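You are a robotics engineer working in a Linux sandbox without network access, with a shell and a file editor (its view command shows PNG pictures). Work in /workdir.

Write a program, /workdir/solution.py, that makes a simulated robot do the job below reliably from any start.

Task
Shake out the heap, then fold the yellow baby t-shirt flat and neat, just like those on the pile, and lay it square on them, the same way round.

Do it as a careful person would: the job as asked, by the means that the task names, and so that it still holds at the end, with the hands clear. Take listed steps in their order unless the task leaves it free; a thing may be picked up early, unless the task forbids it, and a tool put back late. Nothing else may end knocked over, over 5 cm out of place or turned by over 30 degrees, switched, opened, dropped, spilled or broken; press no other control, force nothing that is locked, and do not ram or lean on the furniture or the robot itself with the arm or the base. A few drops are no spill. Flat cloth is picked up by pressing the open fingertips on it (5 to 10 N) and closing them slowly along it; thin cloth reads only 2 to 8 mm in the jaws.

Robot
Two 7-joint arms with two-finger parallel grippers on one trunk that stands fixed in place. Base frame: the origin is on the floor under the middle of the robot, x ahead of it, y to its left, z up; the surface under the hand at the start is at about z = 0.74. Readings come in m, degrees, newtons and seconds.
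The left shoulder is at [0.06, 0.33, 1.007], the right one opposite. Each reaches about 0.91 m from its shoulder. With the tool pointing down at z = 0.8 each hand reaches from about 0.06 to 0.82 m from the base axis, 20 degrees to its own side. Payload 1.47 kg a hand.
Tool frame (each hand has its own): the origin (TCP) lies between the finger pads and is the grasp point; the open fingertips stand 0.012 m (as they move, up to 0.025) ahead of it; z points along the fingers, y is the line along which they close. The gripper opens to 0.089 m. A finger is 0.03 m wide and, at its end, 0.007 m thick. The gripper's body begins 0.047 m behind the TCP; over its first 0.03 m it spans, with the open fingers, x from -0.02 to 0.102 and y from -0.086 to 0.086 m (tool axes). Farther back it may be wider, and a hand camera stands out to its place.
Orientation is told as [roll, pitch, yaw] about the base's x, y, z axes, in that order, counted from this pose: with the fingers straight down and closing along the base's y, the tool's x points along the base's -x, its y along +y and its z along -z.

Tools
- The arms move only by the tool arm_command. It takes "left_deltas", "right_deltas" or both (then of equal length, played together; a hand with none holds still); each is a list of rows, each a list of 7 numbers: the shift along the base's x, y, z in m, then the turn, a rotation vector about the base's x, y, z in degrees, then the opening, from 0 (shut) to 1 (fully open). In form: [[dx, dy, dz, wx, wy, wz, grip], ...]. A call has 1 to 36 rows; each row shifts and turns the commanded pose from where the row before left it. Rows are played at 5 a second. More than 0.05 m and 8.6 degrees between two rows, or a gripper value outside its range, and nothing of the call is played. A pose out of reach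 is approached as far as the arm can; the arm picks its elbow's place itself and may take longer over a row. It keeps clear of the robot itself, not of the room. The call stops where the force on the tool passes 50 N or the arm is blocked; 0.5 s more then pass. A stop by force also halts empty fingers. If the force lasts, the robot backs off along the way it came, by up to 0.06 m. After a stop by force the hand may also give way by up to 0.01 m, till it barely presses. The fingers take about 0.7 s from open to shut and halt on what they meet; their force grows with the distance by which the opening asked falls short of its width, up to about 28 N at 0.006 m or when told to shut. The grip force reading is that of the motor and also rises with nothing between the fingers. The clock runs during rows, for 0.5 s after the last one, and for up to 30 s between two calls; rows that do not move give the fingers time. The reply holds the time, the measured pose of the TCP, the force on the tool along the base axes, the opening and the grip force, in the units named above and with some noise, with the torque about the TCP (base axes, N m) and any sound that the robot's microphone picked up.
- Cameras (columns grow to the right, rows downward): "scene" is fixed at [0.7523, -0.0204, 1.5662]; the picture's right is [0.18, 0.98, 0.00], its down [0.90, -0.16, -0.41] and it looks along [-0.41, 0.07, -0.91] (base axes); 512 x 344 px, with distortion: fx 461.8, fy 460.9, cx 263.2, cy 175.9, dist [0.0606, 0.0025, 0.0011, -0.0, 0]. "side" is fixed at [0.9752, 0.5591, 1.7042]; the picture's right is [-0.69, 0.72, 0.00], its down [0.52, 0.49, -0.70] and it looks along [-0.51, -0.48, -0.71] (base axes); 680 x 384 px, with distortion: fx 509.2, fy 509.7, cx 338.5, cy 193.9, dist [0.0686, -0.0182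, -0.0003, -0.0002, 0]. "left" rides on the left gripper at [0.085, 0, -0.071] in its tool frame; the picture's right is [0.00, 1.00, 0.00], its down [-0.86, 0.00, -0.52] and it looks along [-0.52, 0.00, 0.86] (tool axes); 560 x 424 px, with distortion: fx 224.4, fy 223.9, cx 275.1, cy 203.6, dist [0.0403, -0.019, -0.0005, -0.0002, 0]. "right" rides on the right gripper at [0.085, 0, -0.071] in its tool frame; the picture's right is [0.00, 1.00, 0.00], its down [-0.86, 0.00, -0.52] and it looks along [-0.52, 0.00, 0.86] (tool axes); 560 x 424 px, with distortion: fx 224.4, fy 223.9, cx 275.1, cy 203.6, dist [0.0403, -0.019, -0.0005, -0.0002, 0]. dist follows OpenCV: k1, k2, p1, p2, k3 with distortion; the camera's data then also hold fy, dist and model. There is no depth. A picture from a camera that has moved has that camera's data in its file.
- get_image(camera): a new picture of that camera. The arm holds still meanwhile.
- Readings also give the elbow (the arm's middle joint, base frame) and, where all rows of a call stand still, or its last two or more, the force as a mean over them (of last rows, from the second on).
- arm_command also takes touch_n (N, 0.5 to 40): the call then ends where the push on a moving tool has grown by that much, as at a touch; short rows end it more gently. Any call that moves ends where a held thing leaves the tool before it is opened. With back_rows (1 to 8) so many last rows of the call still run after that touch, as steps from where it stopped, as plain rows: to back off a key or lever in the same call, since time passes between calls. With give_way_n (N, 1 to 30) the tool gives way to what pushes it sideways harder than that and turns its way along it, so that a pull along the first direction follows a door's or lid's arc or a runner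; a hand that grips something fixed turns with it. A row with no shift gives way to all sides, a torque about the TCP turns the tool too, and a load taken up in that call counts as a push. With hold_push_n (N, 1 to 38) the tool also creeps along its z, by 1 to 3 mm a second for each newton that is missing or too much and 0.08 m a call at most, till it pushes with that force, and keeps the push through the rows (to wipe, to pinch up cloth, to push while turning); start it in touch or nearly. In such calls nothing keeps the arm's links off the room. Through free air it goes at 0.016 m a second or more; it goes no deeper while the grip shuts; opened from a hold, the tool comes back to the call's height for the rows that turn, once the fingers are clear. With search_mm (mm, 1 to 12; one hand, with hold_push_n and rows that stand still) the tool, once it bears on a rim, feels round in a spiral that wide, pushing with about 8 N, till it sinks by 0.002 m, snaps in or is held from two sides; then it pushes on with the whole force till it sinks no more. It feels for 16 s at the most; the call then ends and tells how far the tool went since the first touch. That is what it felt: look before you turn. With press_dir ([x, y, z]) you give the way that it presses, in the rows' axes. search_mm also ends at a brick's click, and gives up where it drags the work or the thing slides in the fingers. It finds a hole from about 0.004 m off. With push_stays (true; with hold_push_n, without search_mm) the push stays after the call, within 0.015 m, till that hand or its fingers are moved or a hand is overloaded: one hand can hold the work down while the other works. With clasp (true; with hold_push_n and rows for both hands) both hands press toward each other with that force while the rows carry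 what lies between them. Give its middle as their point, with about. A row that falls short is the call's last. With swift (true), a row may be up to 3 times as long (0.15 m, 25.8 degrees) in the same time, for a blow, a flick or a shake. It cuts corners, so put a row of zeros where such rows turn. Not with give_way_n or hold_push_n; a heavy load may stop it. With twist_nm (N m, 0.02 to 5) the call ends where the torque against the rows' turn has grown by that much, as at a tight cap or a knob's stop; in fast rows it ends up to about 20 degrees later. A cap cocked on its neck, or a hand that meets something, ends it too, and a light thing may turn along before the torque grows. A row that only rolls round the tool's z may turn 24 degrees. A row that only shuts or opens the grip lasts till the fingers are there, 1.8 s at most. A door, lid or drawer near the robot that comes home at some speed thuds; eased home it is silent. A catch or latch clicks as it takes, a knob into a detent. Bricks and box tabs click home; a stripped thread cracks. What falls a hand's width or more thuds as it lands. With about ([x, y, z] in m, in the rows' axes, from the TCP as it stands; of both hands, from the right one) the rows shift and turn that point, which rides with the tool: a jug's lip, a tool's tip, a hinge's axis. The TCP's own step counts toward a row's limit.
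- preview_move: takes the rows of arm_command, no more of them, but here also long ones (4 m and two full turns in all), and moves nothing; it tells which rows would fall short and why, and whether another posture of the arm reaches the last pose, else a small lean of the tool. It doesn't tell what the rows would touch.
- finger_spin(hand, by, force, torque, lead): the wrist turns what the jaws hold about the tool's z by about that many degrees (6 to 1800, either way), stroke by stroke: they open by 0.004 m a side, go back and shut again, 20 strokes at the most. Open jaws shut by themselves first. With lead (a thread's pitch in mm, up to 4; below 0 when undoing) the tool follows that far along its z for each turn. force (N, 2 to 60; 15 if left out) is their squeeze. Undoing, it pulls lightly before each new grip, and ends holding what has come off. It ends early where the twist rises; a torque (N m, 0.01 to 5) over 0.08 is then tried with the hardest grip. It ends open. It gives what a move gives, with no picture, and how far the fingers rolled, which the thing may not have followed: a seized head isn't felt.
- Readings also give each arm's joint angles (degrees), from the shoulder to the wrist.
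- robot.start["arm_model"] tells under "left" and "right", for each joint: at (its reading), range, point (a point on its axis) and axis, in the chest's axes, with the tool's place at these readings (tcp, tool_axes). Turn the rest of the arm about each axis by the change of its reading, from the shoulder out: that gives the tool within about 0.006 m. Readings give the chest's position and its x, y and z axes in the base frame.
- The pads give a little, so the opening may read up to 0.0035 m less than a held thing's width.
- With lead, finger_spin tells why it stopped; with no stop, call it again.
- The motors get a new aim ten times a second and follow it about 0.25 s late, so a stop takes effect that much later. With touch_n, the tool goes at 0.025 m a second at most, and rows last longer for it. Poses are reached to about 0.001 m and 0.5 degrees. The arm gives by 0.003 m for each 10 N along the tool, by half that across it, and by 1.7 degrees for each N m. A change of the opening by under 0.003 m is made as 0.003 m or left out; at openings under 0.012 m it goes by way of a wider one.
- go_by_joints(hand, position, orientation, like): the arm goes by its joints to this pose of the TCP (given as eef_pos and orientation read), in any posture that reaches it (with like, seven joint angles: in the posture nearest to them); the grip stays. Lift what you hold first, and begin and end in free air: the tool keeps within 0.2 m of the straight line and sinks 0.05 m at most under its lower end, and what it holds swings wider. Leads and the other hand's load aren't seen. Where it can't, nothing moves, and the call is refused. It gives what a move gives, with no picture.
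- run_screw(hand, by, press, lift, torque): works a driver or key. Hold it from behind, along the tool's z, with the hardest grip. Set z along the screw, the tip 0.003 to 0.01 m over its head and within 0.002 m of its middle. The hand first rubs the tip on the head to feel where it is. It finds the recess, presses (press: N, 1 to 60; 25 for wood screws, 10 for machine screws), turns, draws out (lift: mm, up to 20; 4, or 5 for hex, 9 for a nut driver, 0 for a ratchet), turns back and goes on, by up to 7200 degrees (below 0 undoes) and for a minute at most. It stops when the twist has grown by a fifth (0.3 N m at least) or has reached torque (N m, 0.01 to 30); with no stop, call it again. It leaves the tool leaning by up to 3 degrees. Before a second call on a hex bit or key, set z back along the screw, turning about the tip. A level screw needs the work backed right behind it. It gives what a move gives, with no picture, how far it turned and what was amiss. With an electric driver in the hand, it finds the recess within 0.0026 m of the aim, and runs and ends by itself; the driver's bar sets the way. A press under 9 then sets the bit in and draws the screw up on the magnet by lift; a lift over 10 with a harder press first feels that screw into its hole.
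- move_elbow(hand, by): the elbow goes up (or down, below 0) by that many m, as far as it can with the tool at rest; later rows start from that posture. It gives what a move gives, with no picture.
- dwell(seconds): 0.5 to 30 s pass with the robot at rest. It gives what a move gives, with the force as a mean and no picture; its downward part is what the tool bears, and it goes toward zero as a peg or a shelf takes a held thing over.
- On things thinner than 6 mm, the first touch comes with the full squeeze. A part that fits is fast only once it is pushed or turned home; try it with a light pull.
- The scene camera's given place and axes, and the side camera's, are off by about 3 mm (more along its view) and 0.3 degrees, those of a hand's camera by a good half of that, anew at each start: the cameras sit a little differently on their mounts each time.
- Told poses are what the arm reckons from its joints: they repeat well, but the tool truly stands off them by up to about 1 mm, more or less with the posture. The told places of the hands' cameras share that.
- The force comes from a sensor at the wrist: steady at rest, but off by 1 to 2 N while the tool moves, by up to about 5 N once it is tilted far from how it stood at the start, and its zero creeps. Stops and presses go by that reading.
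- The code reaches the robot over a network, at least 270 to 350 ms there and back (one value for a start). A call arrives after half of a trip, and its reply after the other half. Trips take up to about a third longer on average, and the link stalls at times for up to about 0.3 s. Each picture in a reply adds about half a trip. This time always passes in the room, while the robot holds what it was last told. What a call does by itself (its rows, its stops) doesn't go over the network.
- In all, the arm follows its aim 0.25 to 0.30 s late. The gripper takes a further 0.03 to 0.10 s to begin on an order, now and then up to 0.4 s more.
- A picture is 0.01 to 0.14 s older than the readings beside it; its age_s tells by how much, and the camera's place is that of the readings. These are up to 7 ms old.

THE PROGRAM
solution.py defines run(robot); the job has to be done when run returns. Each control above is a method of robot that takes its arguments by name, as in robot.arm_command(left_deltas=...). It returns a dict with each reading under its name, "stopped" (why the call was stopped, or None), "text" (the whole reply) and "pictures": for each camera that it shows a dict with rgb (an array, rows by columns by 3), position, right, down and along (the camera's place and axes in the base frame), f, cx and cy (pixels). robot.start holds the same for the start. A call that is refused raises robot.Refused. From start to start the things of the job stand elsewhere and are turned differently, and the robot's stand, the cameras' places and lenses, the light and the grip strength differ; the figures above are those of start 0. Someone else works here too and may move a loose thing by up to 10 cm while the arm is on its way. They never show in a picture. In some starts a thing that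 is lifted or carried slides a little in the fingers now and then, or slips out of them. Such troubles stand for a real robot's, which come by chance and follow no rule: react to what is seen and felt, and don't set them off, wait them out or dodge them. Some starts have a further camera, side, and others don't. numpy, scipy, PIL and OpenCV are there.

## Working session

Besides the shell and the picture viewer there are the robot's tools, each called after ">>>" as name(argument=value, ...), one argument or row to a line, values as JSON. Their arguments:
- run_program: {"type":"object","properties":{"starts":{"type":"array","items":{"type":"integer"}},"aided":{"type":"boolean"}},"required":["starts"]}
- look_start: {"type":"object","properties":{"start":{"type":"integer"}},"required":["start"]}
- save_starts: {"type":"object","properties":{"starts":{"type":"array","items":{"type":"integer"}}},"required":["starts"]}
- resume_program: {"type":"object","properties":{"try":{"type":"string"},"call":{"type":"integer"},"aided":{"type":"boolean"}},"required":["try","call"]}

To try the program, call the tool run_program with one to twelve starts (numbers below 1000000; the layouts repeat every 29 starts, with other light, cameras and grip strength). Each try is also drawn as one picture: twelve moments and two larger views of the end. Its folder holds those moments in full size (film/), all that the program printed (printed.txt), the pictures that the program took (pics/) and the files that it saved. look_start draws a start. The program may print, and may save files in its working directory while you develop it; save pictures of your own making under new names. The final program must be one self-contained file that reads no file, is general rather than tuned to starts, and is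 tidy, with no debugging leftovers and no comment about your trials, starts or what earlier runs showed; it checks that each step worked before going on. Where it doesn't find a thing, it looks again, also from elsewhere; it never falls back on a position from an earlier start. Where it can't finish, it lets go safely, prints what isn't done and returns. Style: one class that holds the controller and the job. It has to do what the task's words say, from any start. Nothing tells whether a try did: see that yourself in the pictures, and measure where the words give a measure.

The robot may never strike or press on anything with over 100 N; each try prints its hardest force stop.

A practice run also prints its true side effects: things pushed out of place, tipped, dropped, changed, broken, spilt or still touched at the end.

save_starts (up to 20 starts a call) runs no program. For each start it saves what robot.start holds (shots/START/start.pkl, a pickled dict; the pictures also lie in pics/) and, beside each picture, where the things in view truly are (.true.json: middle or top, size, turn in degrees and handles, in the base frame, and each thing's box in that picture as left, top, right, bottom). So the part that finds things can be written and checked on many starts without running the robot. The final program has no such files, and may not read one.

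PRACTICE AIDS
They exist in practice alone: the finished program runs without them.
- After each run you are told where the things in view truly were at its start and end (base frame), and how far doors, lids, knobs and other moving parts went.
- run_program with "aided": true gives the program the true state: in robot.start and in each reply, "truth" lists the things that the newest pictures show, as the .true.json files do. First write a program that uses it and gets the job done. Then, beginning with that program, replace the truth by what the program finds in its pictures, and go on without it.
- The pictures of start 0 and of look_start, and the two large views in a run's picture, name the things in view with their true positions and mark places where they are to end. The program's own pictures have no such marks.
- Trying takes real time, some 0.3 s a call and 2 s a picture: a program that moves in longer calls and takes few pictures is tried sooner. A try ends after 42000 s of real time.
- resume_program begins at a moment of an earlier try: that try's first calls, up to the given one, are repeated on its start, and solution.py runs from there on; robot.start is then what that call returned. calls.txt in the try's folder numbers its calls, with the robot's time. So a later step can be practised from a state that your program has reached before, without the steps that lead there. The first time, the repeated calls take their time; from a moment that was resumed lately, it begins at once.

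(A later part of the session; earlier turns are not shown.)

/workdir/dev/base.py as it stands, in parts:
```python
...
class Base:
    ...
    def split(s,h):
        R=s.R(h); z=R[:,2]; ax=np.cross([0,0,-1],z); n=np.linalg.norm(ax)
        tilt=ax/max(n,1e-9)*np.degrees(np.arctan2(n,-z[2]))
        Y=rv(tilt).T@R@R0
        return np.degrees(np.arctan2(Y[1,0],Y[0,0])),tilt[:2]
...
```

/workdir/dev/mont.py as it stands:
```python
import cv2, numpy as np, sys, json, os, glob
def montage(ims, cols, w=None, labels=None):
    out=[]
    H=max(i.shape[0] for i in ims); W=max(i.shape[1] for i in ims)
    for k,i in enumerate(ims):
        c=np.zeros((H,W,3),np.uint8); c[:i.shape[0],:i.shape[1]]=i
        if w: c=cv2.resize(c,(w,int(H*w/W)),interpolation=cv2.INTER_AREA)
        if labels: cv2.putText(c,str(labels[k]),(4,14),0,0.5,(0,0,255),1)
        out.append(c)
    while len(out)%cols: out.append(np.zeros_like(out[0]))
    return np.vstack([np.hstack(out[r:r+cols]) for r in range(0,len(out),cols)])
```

View /workdir/viz/a.jpg

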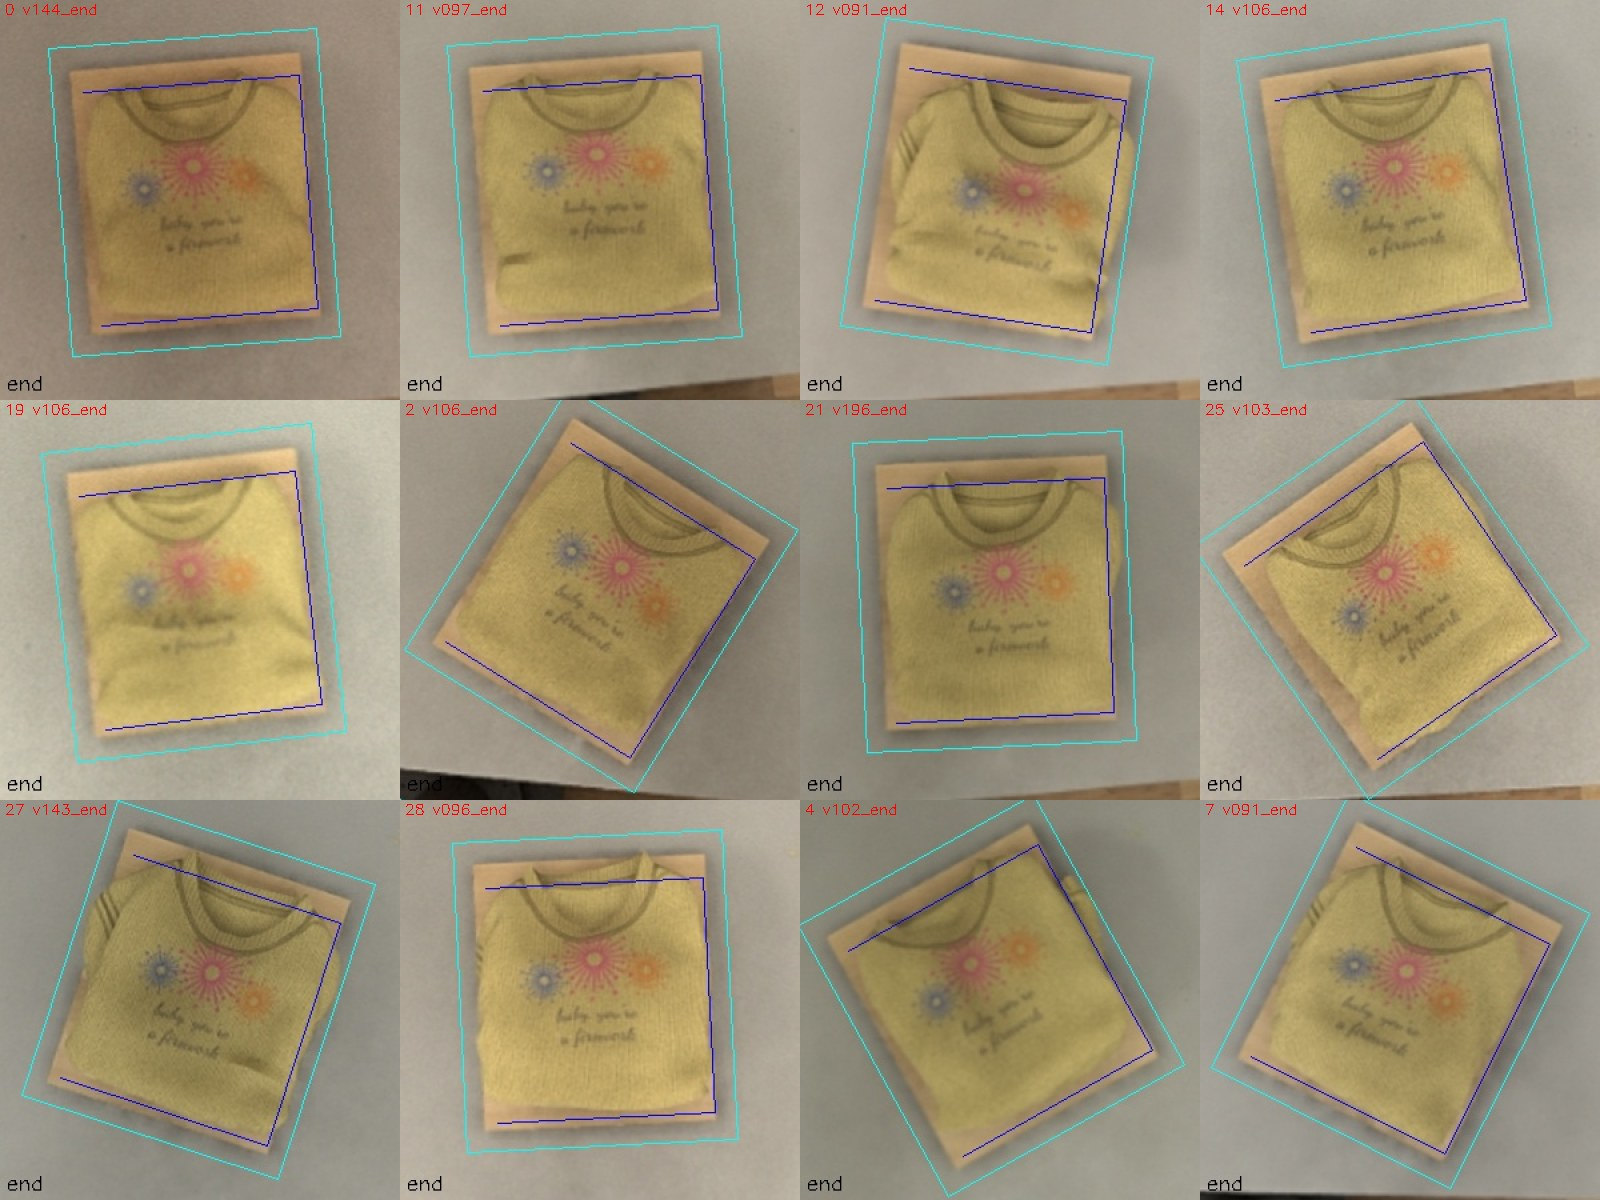

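```bash
cd /workdir; for d in runs/022_*; do echo $d; grep -E "    truth" $d/log.txt | cut -c1-700; grep -E "    fold u" $d/log.txt | tail -1 | cut -c1-200; done; cat shots/0/pics/*scene.true.json | head -c 2500
```

```text
runs/022_start0
    truth [{'name': 'yellow baby t-shirt', 'centre': [0.541, -0.271, 0.806], 'corners': [[0.477, -0.198, 0.815], [0.48, -0.356, 0.819], [0.633, -0.338, 0.793], [0.628, -0.194, 0.796]], 'top_z': 0.831, 'own_corners': [[0.597, -0.213, 0.797], [0.597, -0.32, 0.793], [0.547, -0.272, 0.799], [0.542, -0.224, 0.801]], 'lies_open': 0.29, 'neck': [0.635, -0.26, 0.792]}]
    fold u 0.169 0.334 size [0.164 0.161] fill 0.98 widths [[-0.079, 0.079], [-0.079, 0.079], [-0.082, 0.08], [-0.083, 0.079]]
runs/022_start11
    truth [{'name': 'yellow baby t-shirt', 'centre': [0.518, -0.128, 0.807], 'corners': [[0.46, -0.215, 0.815], [0.609, -0.198, 0.796], [0.603, -0.046, 0.789], [0.445, -0.062, 0.811]], 'top_z': 0.83, 'own_corners': [[0.567, -0.065, 0.801], [0.561, -0.176, 0.796], [0.525, -0.142, 0.806], [0.519, -0.072, 0.803]], 'lies_open': 0.29, 'neck': [0.616, -0.121, 0.786]}]
    fold u 0.166 0.328 size [0.162 0.162] fill 0.99 widths [[-0.085, 0.08], [-0.082, 0.078], [-0.084, 0.079], [-0.087, 0.077]]
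runs/022_start12
    truth [{'name': 'yellow baby t-shirt', 'centre': [0.47, -0.479, 0.807], 'corners': [[0.394, -0.542, 0.812], [0.532, -0.577, 0.789], [0.564, -0.429, 0.803], [0.424, -0.396, 0.816]], 'top_z': 0.834, 'own_corners': [[0.539, -0.448, 0.805], [0.482, -0.539, 0.791], [0.518, -0.497, 0.801], [0.483, -0.461, 0.808]], 'lies_open': 0.29, 'neck': [0.562, -0.505, 0.791]}]
    fold u 0.175 0.337 size [0.161 0.162] fill 0.99 widths [[-0.091, 0.072], [-0.088, 0.071], [-0.097, 0.072], [-0.088, 0.071]]
runs/022_start14
    truth [{'name': 'yellow baby t-shirt', 'centre': [0.537, -0.329, 0.806], 'corners': [[0.464, -0.261, 0.803], [0.481, -0.41, 0.818], [0.634, -0.389, 0.794], [0.615, -0.243, 0.792]], 'top_z': 0.831, 'own_corners': [[0.586, -0.278, 0.803], [0.609, -0.367, 0.796], [0.538, -0.367, 0.805], [0.553, -0.273, 0.807]], 'lies_open': 0.28, 'neck': [0.633, -0.319, 0.79]}]
    fold u 0.169 0.336 size [0.167 0.161] fill 1.01 widths [[-0.079, 0.083], [-0.076, 0.084], [-0.077, 0.083], [-0.078, 0.082]]
runs/022_start19
    truth [{'name': 'yellow baby t-shirt', 'centre': [0.545, -0.236, 0.806], 'corners': [[0.469, -0.17, 0.817], [0.495, -0.324, 0.823], [0.646, -0.294, 0.797], [0.622, -0.144, 0.79]], 'top_z': 0.828, 'own_corners': [[0.589, -0.182, 0.799], [0.608, -0.278, 0.793], [0.55, -0.277, 0.798], [0.543, -0.185, 0.807]], 'lies_open': 0.3, 'neck': [0.642, -0.222, 0.801]}]
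    fold u 0.168 0.332 size [0.164 0.161] fill 0.99 widths [[-0.084, 0.076], [-0.083, 0.076], [-0.086, 0.077], [-0.086, 0.076]]
runs/022_start2
    truth [{'name': 'yellow baby t-shirt', 'centre': [0.457, -0.303, 0.805], 'corners': [[0.361, -0.329, 0.814], [0.494, -0.415, 0.793], [0.572, -0.293, 0.789], [0.445, -0.205, 0.814]], 'top_z': 0.827, 'own_corners': [[0.521, -0.291, 0.798], [0.476, -0.386, 0.798], [0.431, -0.341, 0.798], [0.491, -0.256, 0.804]], 'lies_open': 0.29, 'neck': [0.536, -0.36, 0.788]}]
    fold u 0.169 0.331 size [0.163 0.16 ] fill 0.98 widths [[-0.079, 0.082], [-0.077, 0.082], [-0.079, 0.084], [-0.079, 0.084]]
runs/022_start21
    truth [{'name': 'yellow baby t-shirt', 'centre': [0.52, -0.413, 0.805], 'corners': [[0.455, -0.49, 0.817], [0.604, -0.494, 0.792], [0.604, -0.336, 0.792], [0.453, -0.339, 0.82]], 'top_z': 0.828, 'own_corners': [[0.555, -0.357, 0.796], [0.574, -0.454, 0.795], [0.554, -0.444, 0.804], [0.551, -0.406, 0.807]], 'lies_open': 0.31, 'neck': [0.62, -0.411, 0.79]}]
    fold u 0.171 0.332 size [0.161 0.164] fill 1.00 widths [[-0.096, 0.066], [-0.098, 0.068], [-0.097, 0.069], [-0.094, 0.069]]
runs/022_start25
    truth [{'name': 'yellow baby t-shirt', 'centre': [0.511, -0.328, 0.806], 'corners': [[0.411, -0.304, 0.809], [0.492, -0.425, 0.815], [0.626, -0.337, 0.794], [0.548, -0.218, 0.8]], 'top_z': 0.831, 'own_corners': [[0.523, -0.254, 0.796], [0.585, -0.334, 0.801], [0.538, -0.36, 0.798], [0.49, -0.284, 0.798]], 'lies_open': 0.29, 'neck': [0.587, -0.27, 0.792]}]
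    fold u 0.163 0.328 size [0.165 0.162] fill 0.98 widths [[-0.089, 0.07], [-0.088, 0.071], [-0.091, 0.072], [-0.091, 0.075]]
runs/022_start27
    truth [{'name': 'yellow baby t-shirt', 'centre': [0.46, -0.412, 0.803], 'corners': [[0.37, -0.464, 0.82], [0.51, -0.518, 0.788], [0.563, -0.375, 0.799], [0.419, -0.32, 0.802]], 'top_z': 0.827, 'own_corners': [[0.54, -0.39, 0.8], [0.49, -0.487, 0.801], [0.481, -0.439, 0.798], [0.51, -0.385, 0.808]], 'lies_open': 0.32, 'neck': [0.551, -0.452, 0.79]}]
    fold u 0.174 0.336 size [0.162 0.174] fill 0.97 widths [[-0.088, 0.082], [-0.084, 0.084], [-0.096, 0.084], [-0.08, 0.088]]
runs/022_start28
    truth [{'name': 'yellow baby t-shirt', 'centre': [0.553, -0.325, 0.806], 'corners': [[0.487, -0.246, 0.803], [0.489, -0.41, 0.808], [0.648, -0.395, 0.796], [0.64, -0.255, 0.794]], 'top_z': 0.828, 'own_corners': [[0.605, -0.269, 0.796], [0.568, -0.397, 0.8], [0.573, -0.355, 0.807], [0.571, -0.32, 0.81]], 'lies_open': 0.32, 'neck': [0.657, -0.319, 0.784]}]
    fold u 0.171 0.337 size [0.166 0.169] fill 0.97 widths [[-0.09, 0.085], [-0.082, 0.082], [-0.089, 0.082], [-0.083, 0.077]]
runs/022_start4
    truth [{'name': 'yellow baby t-shirt', 'centre': [0.48, -0.335, 0.805], 'corners': [[0.385, -0.295, 0.814], [0.459, -0.427, 0.814], [0.594, -0.353, 0.79], [0.523, -0.228, 0.787]], 'top_z': 0.827, 'own_corners': [[0.507, -0.257, 0.792], [0.566, -0.381, 0.804], [0.503, -0.374, 0.799], [0.449, -0.275, 0.806]], 'lies_open': 0.3, 'neck': [0.558, -0.285, 0.779]}]
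    fold u 0.168 0.332 size [0.164 0.161] fill 1.00 widths [[-0.08, 0.084], [-0.076, 0.084], [-0.079, 0.085], [-0.077, 0.083]]
runs/022_start7
    truth [{'name': 'yellow baby t-shirt', 'centre': [0.493, -0.345, 0.805], 'corners': [[0.392, -0.383, 0.812], [0.573, -0.435, 0.794], [0.609, -0.351, 0.792], [0.459, -0.257, 0.81]], 'top_z': 0.828, 'own_corners': [[0.58, -0.339, 0.799], [0.513, -0.402, 0.807], [0.503, -0.376, 0.796], [0.504, -0.322, 0.801]], 'lies_open': 0.3, 'neck': [0.584, -0.391, 0.788]}]
    fold u 0.165 0.33 size [0.165 0.165] fill 0.95 widths [[-0.091, 0.07], [-0.09, 0.072], [-0.095, 0.075], [-0.08, 0.072]]
{"time_s": 0.0, "things": [{"name": "yellow baby t-shirt", "centre": [0.56, 0.079, 0.771], "corners": [[0.482, 0.028, 0.75], [0.599, -0.034, 0.743], [0.647, 0.14, 0.747], [0.48, 0.129, 0.745]], "top_z": 0.851, "own_corners": [[0.609, 0.112, 0.742], [0.566, 0.102, 0.742], [0.474, 0.12, 0.744], [0.593, -0.021, 0.741]], "lies_open": 0.25, "neck": [0.482, 0.028, 0.75], "box": [239, 211, 351, 314]}, {"name": "folded baby t-shirt", "centre": [0.553, -0.278, 0.779], "size": [0.163, 0.178, 0.02], "yaw": -87.0, "tilt": 0, "foot_top_z": [0.769, 0.789], "box": [36, 236, 140, 350]}, {"name": "folded baby t-shirt", "centre": [0.561, -0.276, 0.759], "size": [0.163, 0.178, 0.02], "yaw": -89.0, "tilt": 0, "foot_top_z": [0.747, 0.771], "box": [51, 242, 146, 353]}, {"name": "display board", "centre": [0.559, -0.273, 0.744], "size": [0.2, 0.23, 0.009], "yaw": -88.0, "tilt": 0, "foot_top_z": [0.74, 0.749], "box": [34, 221, 166, 355]}]}
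```

View /workdir/runs/022_start0/film.png

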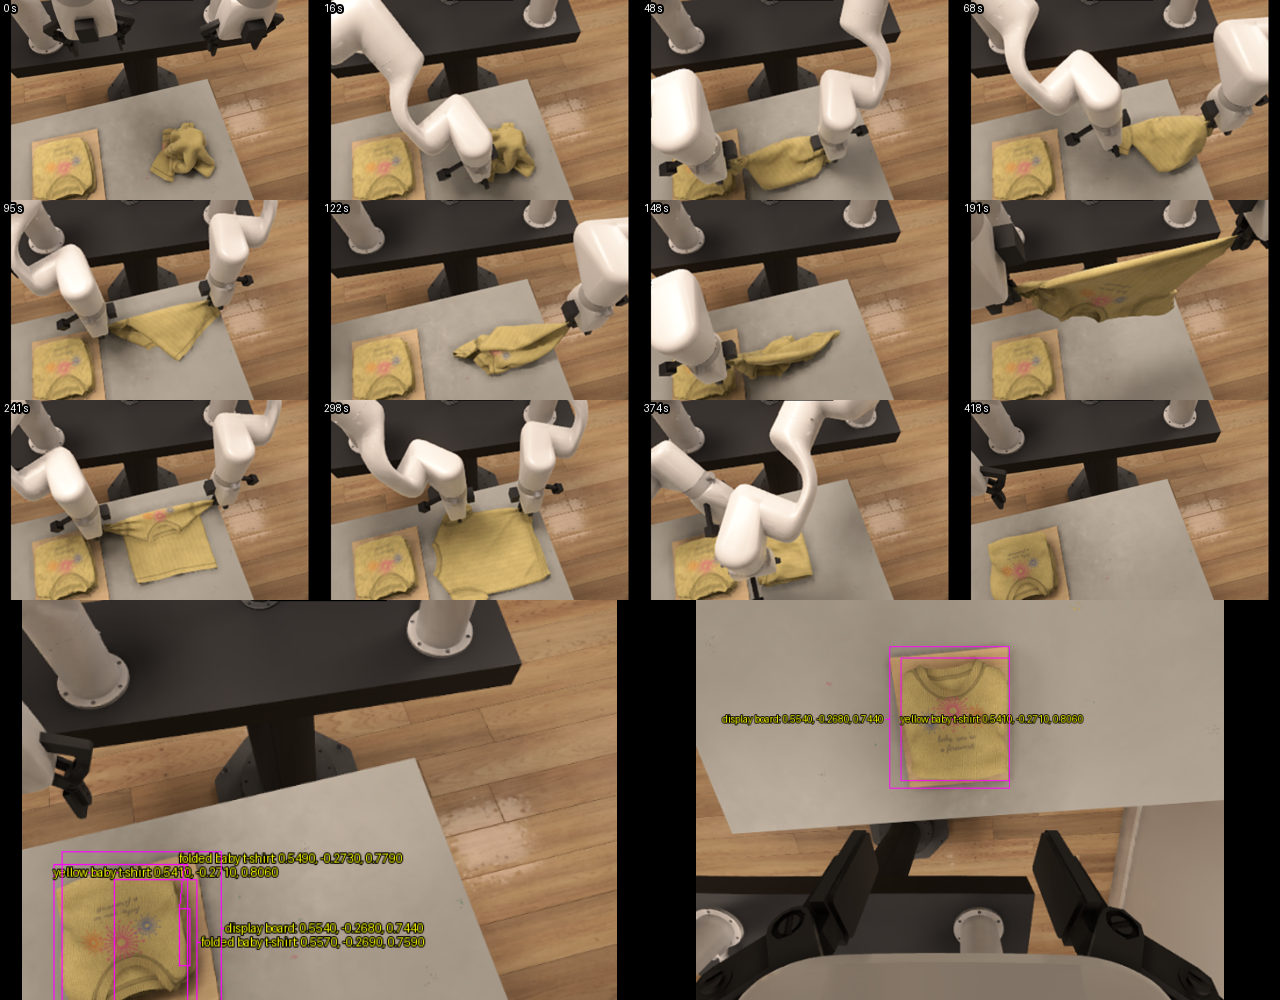

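```bash
cd /workdir; ls runs/022_start0 runs/022_start0/film; python3 - <<'E'
import sys,glob,cv2,numpy as np
sys.path.insert(0,'dev')
from mont import montage
ims=[];names=[]
for d in sorted(glob.glob('runs/022_*')):
    fs=sorted(glob.glob(d+'/film/*')); f=[x for x in fs if x.endswith(('png','jpg'))][-1]
    im=cv2.imread(f); hsv=cv2.cvtColor(im,cv2.COLOR_BGR2HSV)
    m=((hsv[...,0]>19)&(hsv[...,0]<35)&(hsv[...,1]>95)).astype(np.uint8)
    m=cv2.morphologyEx(m,cv2.MORPH_OPEN,np.ones((9,9)))
    n,l,st,c=cv2.connectedComponentsWithStats(m); k=1+st[1:,4].argmax() if n>1 else 0; x,y=c[k].astype(int)
    im=cv2.copyMakeBorder(im,100,100,100,100,cv2.BORDER_CONSTANT)
    ims.append(cv2.resize(im[y+10:y+190,x+10:x+190],(400,400),interpolation=cv2.INTER_CUBIC)); names.append(d[-7:])
cv2.imwrite('viz/a.jpg',montage(ims,4,400,names))
E
```

```text
runs/022_start0:
calls.txt
film
film.png
log.txt
pics
printed.txt
solution.py
survey.pkl
v008_pinch.jpg
v008_read.jpg
v017_pinch.jpg
v026_pinch.jpg
v037_pinch.jpg
v037_read.jpg
v046_pinch.jpg
v055_pinch.jpg
v064_pinch.jpg
v075_pinch.jpg
v075_read.jpg
v086_pinch.jpg
v086_read.jpg
v097_pinch.jpg
v097_read.jpg
v110_fold.jpg
v110_pinch.jpg
v124_fold.jpg
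v124_pinch.jpg
v132_fold.jpg
v134_pinch.jpg
v139_hang.jpg
v144_end.jpg

runs/022_start0/film:
00_0s.png
01_16s.png
02_48s.png
03_68s.png
04_95s.png
05_122s.png
06_148s.png
07_191s.png
08_241s.png
09_298s.png
10_374s.png
11_418s.png
```

View /workdir/viz/a.jpg

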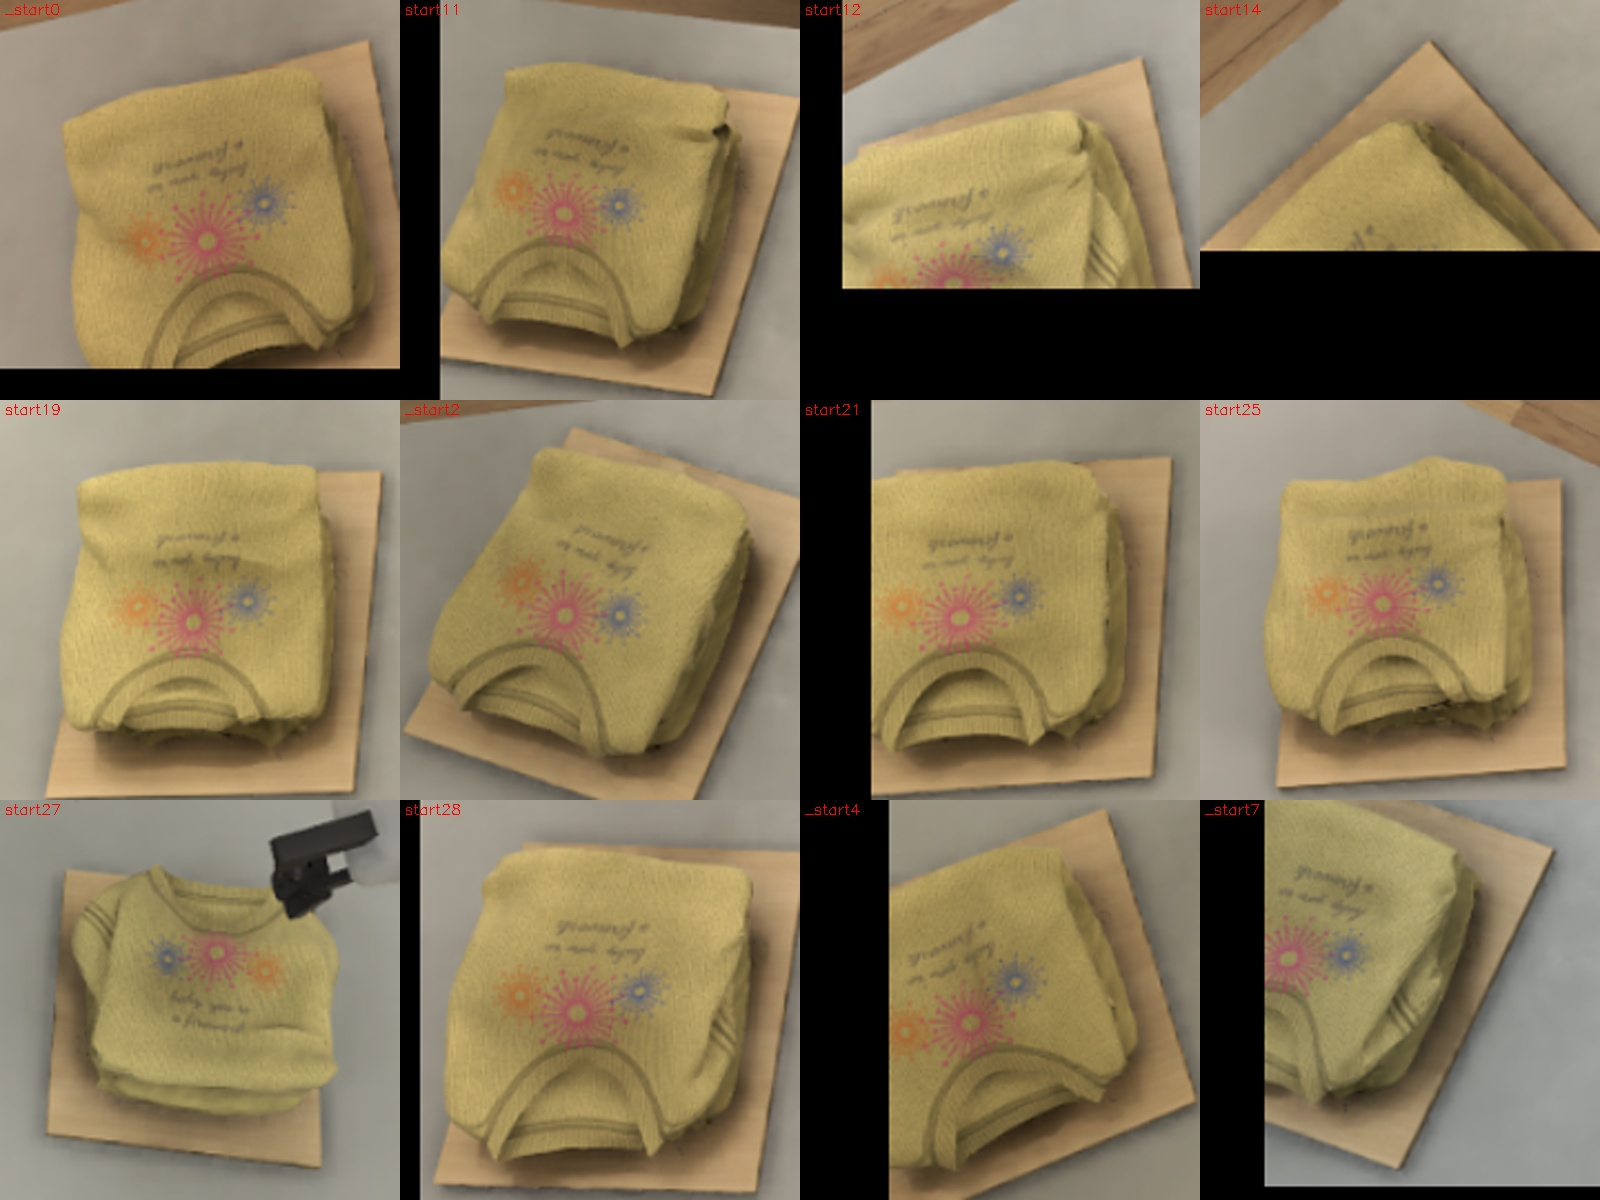

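```bash
cd /workdir; cat > dev/seq.py <<'E'
import sys,glob,cv2,os
sys.path.insert(0,'/workdir/dev')
from mont import montage
ims=[];names=[]
for n in sys.argv[2].split(','):
    d=f'/workdir/runs/{sys.argv[1]}_start{n}'
    r=sorted(glob.glob(d+'/v*_read.jpg'))[-1]; k=os.path.basename(r)[:4]
    fs=[d+f'/{k}_pinch.jpg']+[f for f in sorted(glob.glob(d+'/v*_fold.jpg')) if os.path.basename(f)>k][:3]+glob.glob(d+'/v*_end.jpg')[-1:]
    fs+=fs[-1:]*(5-len(fs))
    ims+=[cv2.resize(cv2.imread(f),(400,400)) for f in fs]; names+=[n+' '+os.path.basename(f) for f in fs]
cv2.imwrite('/workdir/viz/a.jpg',montage(ims,5,380,names),[1,88])
E
python3 dev/seq.py 022 7,12,27,28
```

```text
(no output)
```

View /workdir/viz/a.jpg

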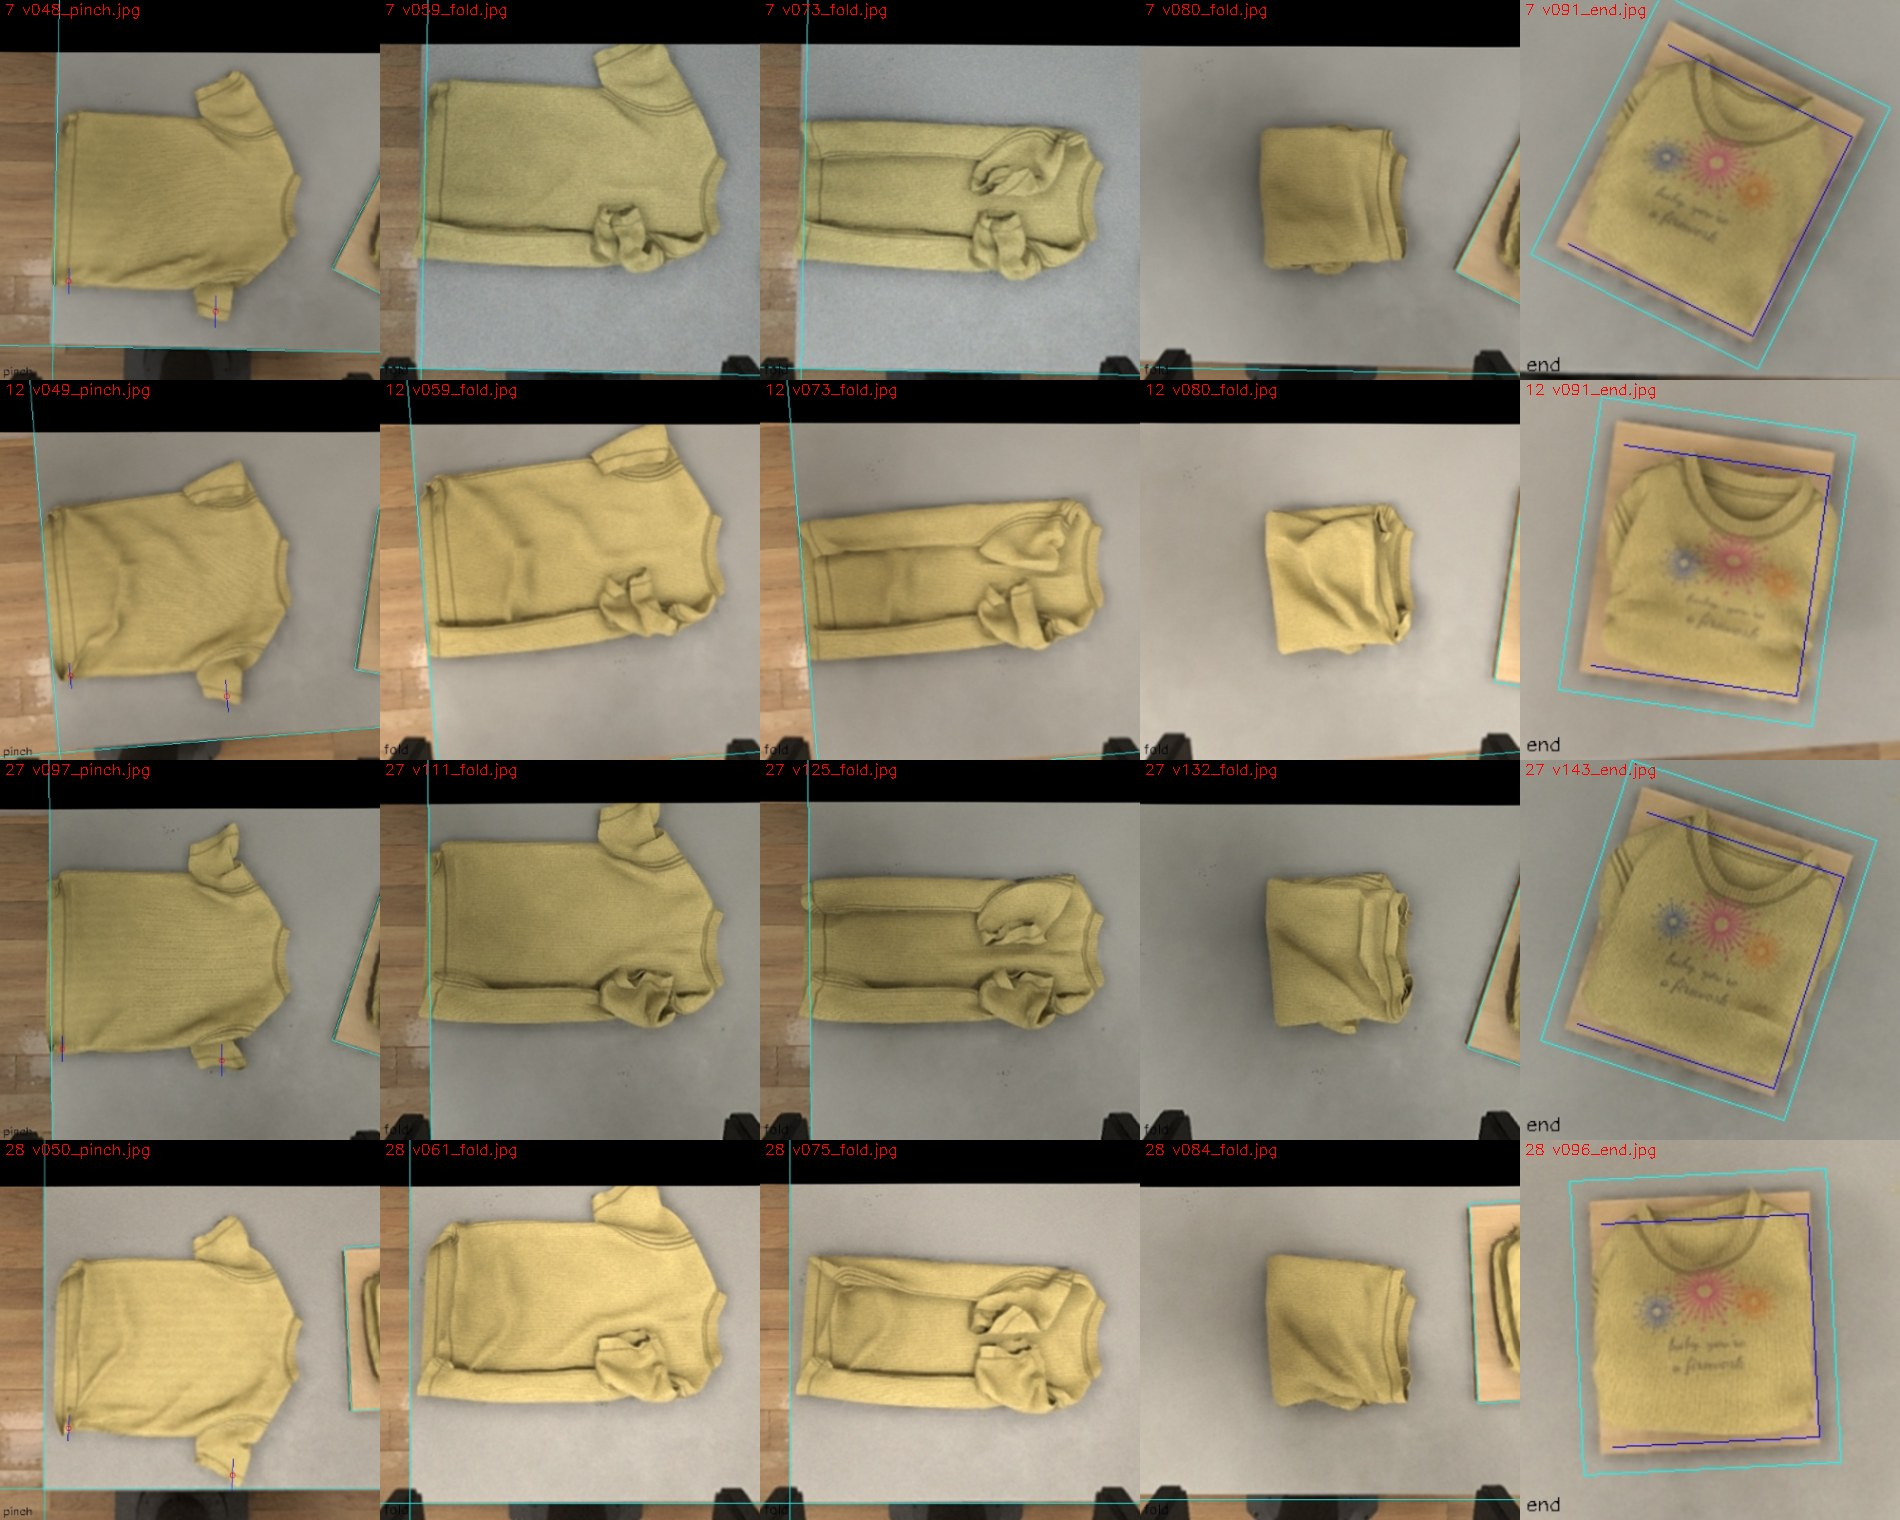

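```bash
cd /workdir; python3 dev/seq.py 022 0,4,11,21; for d in runs/022_*; do echo $d; grep -E "    read" $d/log.txt | tail -2; done
```

```text
runs/022_start0
    read h2.0 b30.3 n99.6 up0 [0.628, 0.041, 183.658]
    read h1.5 b2.0 n2.9 up0 [0.54, 0.197, 272.278]
runs/022_start11
    read h1.4 b27.5 n91.8 up0 [0.617, 0.178, 175.384]
    read h1.4 b2.1 n3.4 up0 [0.488, 0.351, 272.538]
runs/022_start12
    read h2.3 b25.8 n84.6 up1 [0.598, -0.117, 184.207]
    read h2.3 b3.6 n5.8 up0 [0.498, 0.077, 274.851]
runs/022_start14
    read h2.0 b26.7 n87.7 up0 [0.626, 0.036, 193.33]
    read h1.4 b1.4 n1.1 up0 [0.531, 0.18, 271.68]
runs/022_start19
    read h2.7 b29.0 n93.8 up0 [0.633, 0.094, 190.805]
    read h1.2 b1.9 n2.6 up0 [0.543, 0.239, 271.418]
runs/022_start2
    read h2.3 b27.1 n88.3 up0 [0.637, 0.031, 177.937]
    read h2.2 b2.3 n2.0 up0 [0.578, 0.19, 257.445]
runs/022_start21
    read h0.9 b28.1 n95.3 up1 [0.61, -0.054, 184.725]
    read h1.6 b2.6 n4.4 up0 [0.511, 0.137, 277.21]
runs/022_start25
    read h2.2 b25.6 n82.1 up0 [0.632, 0.051, 189.365]
    read h2.1 b3.2 n4.4 up0 [0.544, 0.203, 268.281]
runs/022_start27
    read h2.0 b24.6 n81.5 up1 [0.603, -0.077, 183.492]
    read h1.8 b3.2 n6.2 up0 [0.505, 0.122, 270.256]
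runs/022_start28
    read h3.3 b26.0 n83.2 up1 [0.628, 0.013, 179.993]
    read h3.5 b4.1 n5.1 up0 [0.54, 0.188, 267.447]
runs/022_start4
    read h4.2 b30.9 n96.4 up0 [0.587, 0.05, 190.527]
    read h1.4 b1.4 n1.9 up0 [0.497, 0.195, 270.9]
runs/022_start7
    read h3.1 b22.6 n72.1 up1 [0.638, -0.023, 173.755]
    read h2.2 b4.1 n6.6 up0 [0.547, 0.18, 268.472]
```

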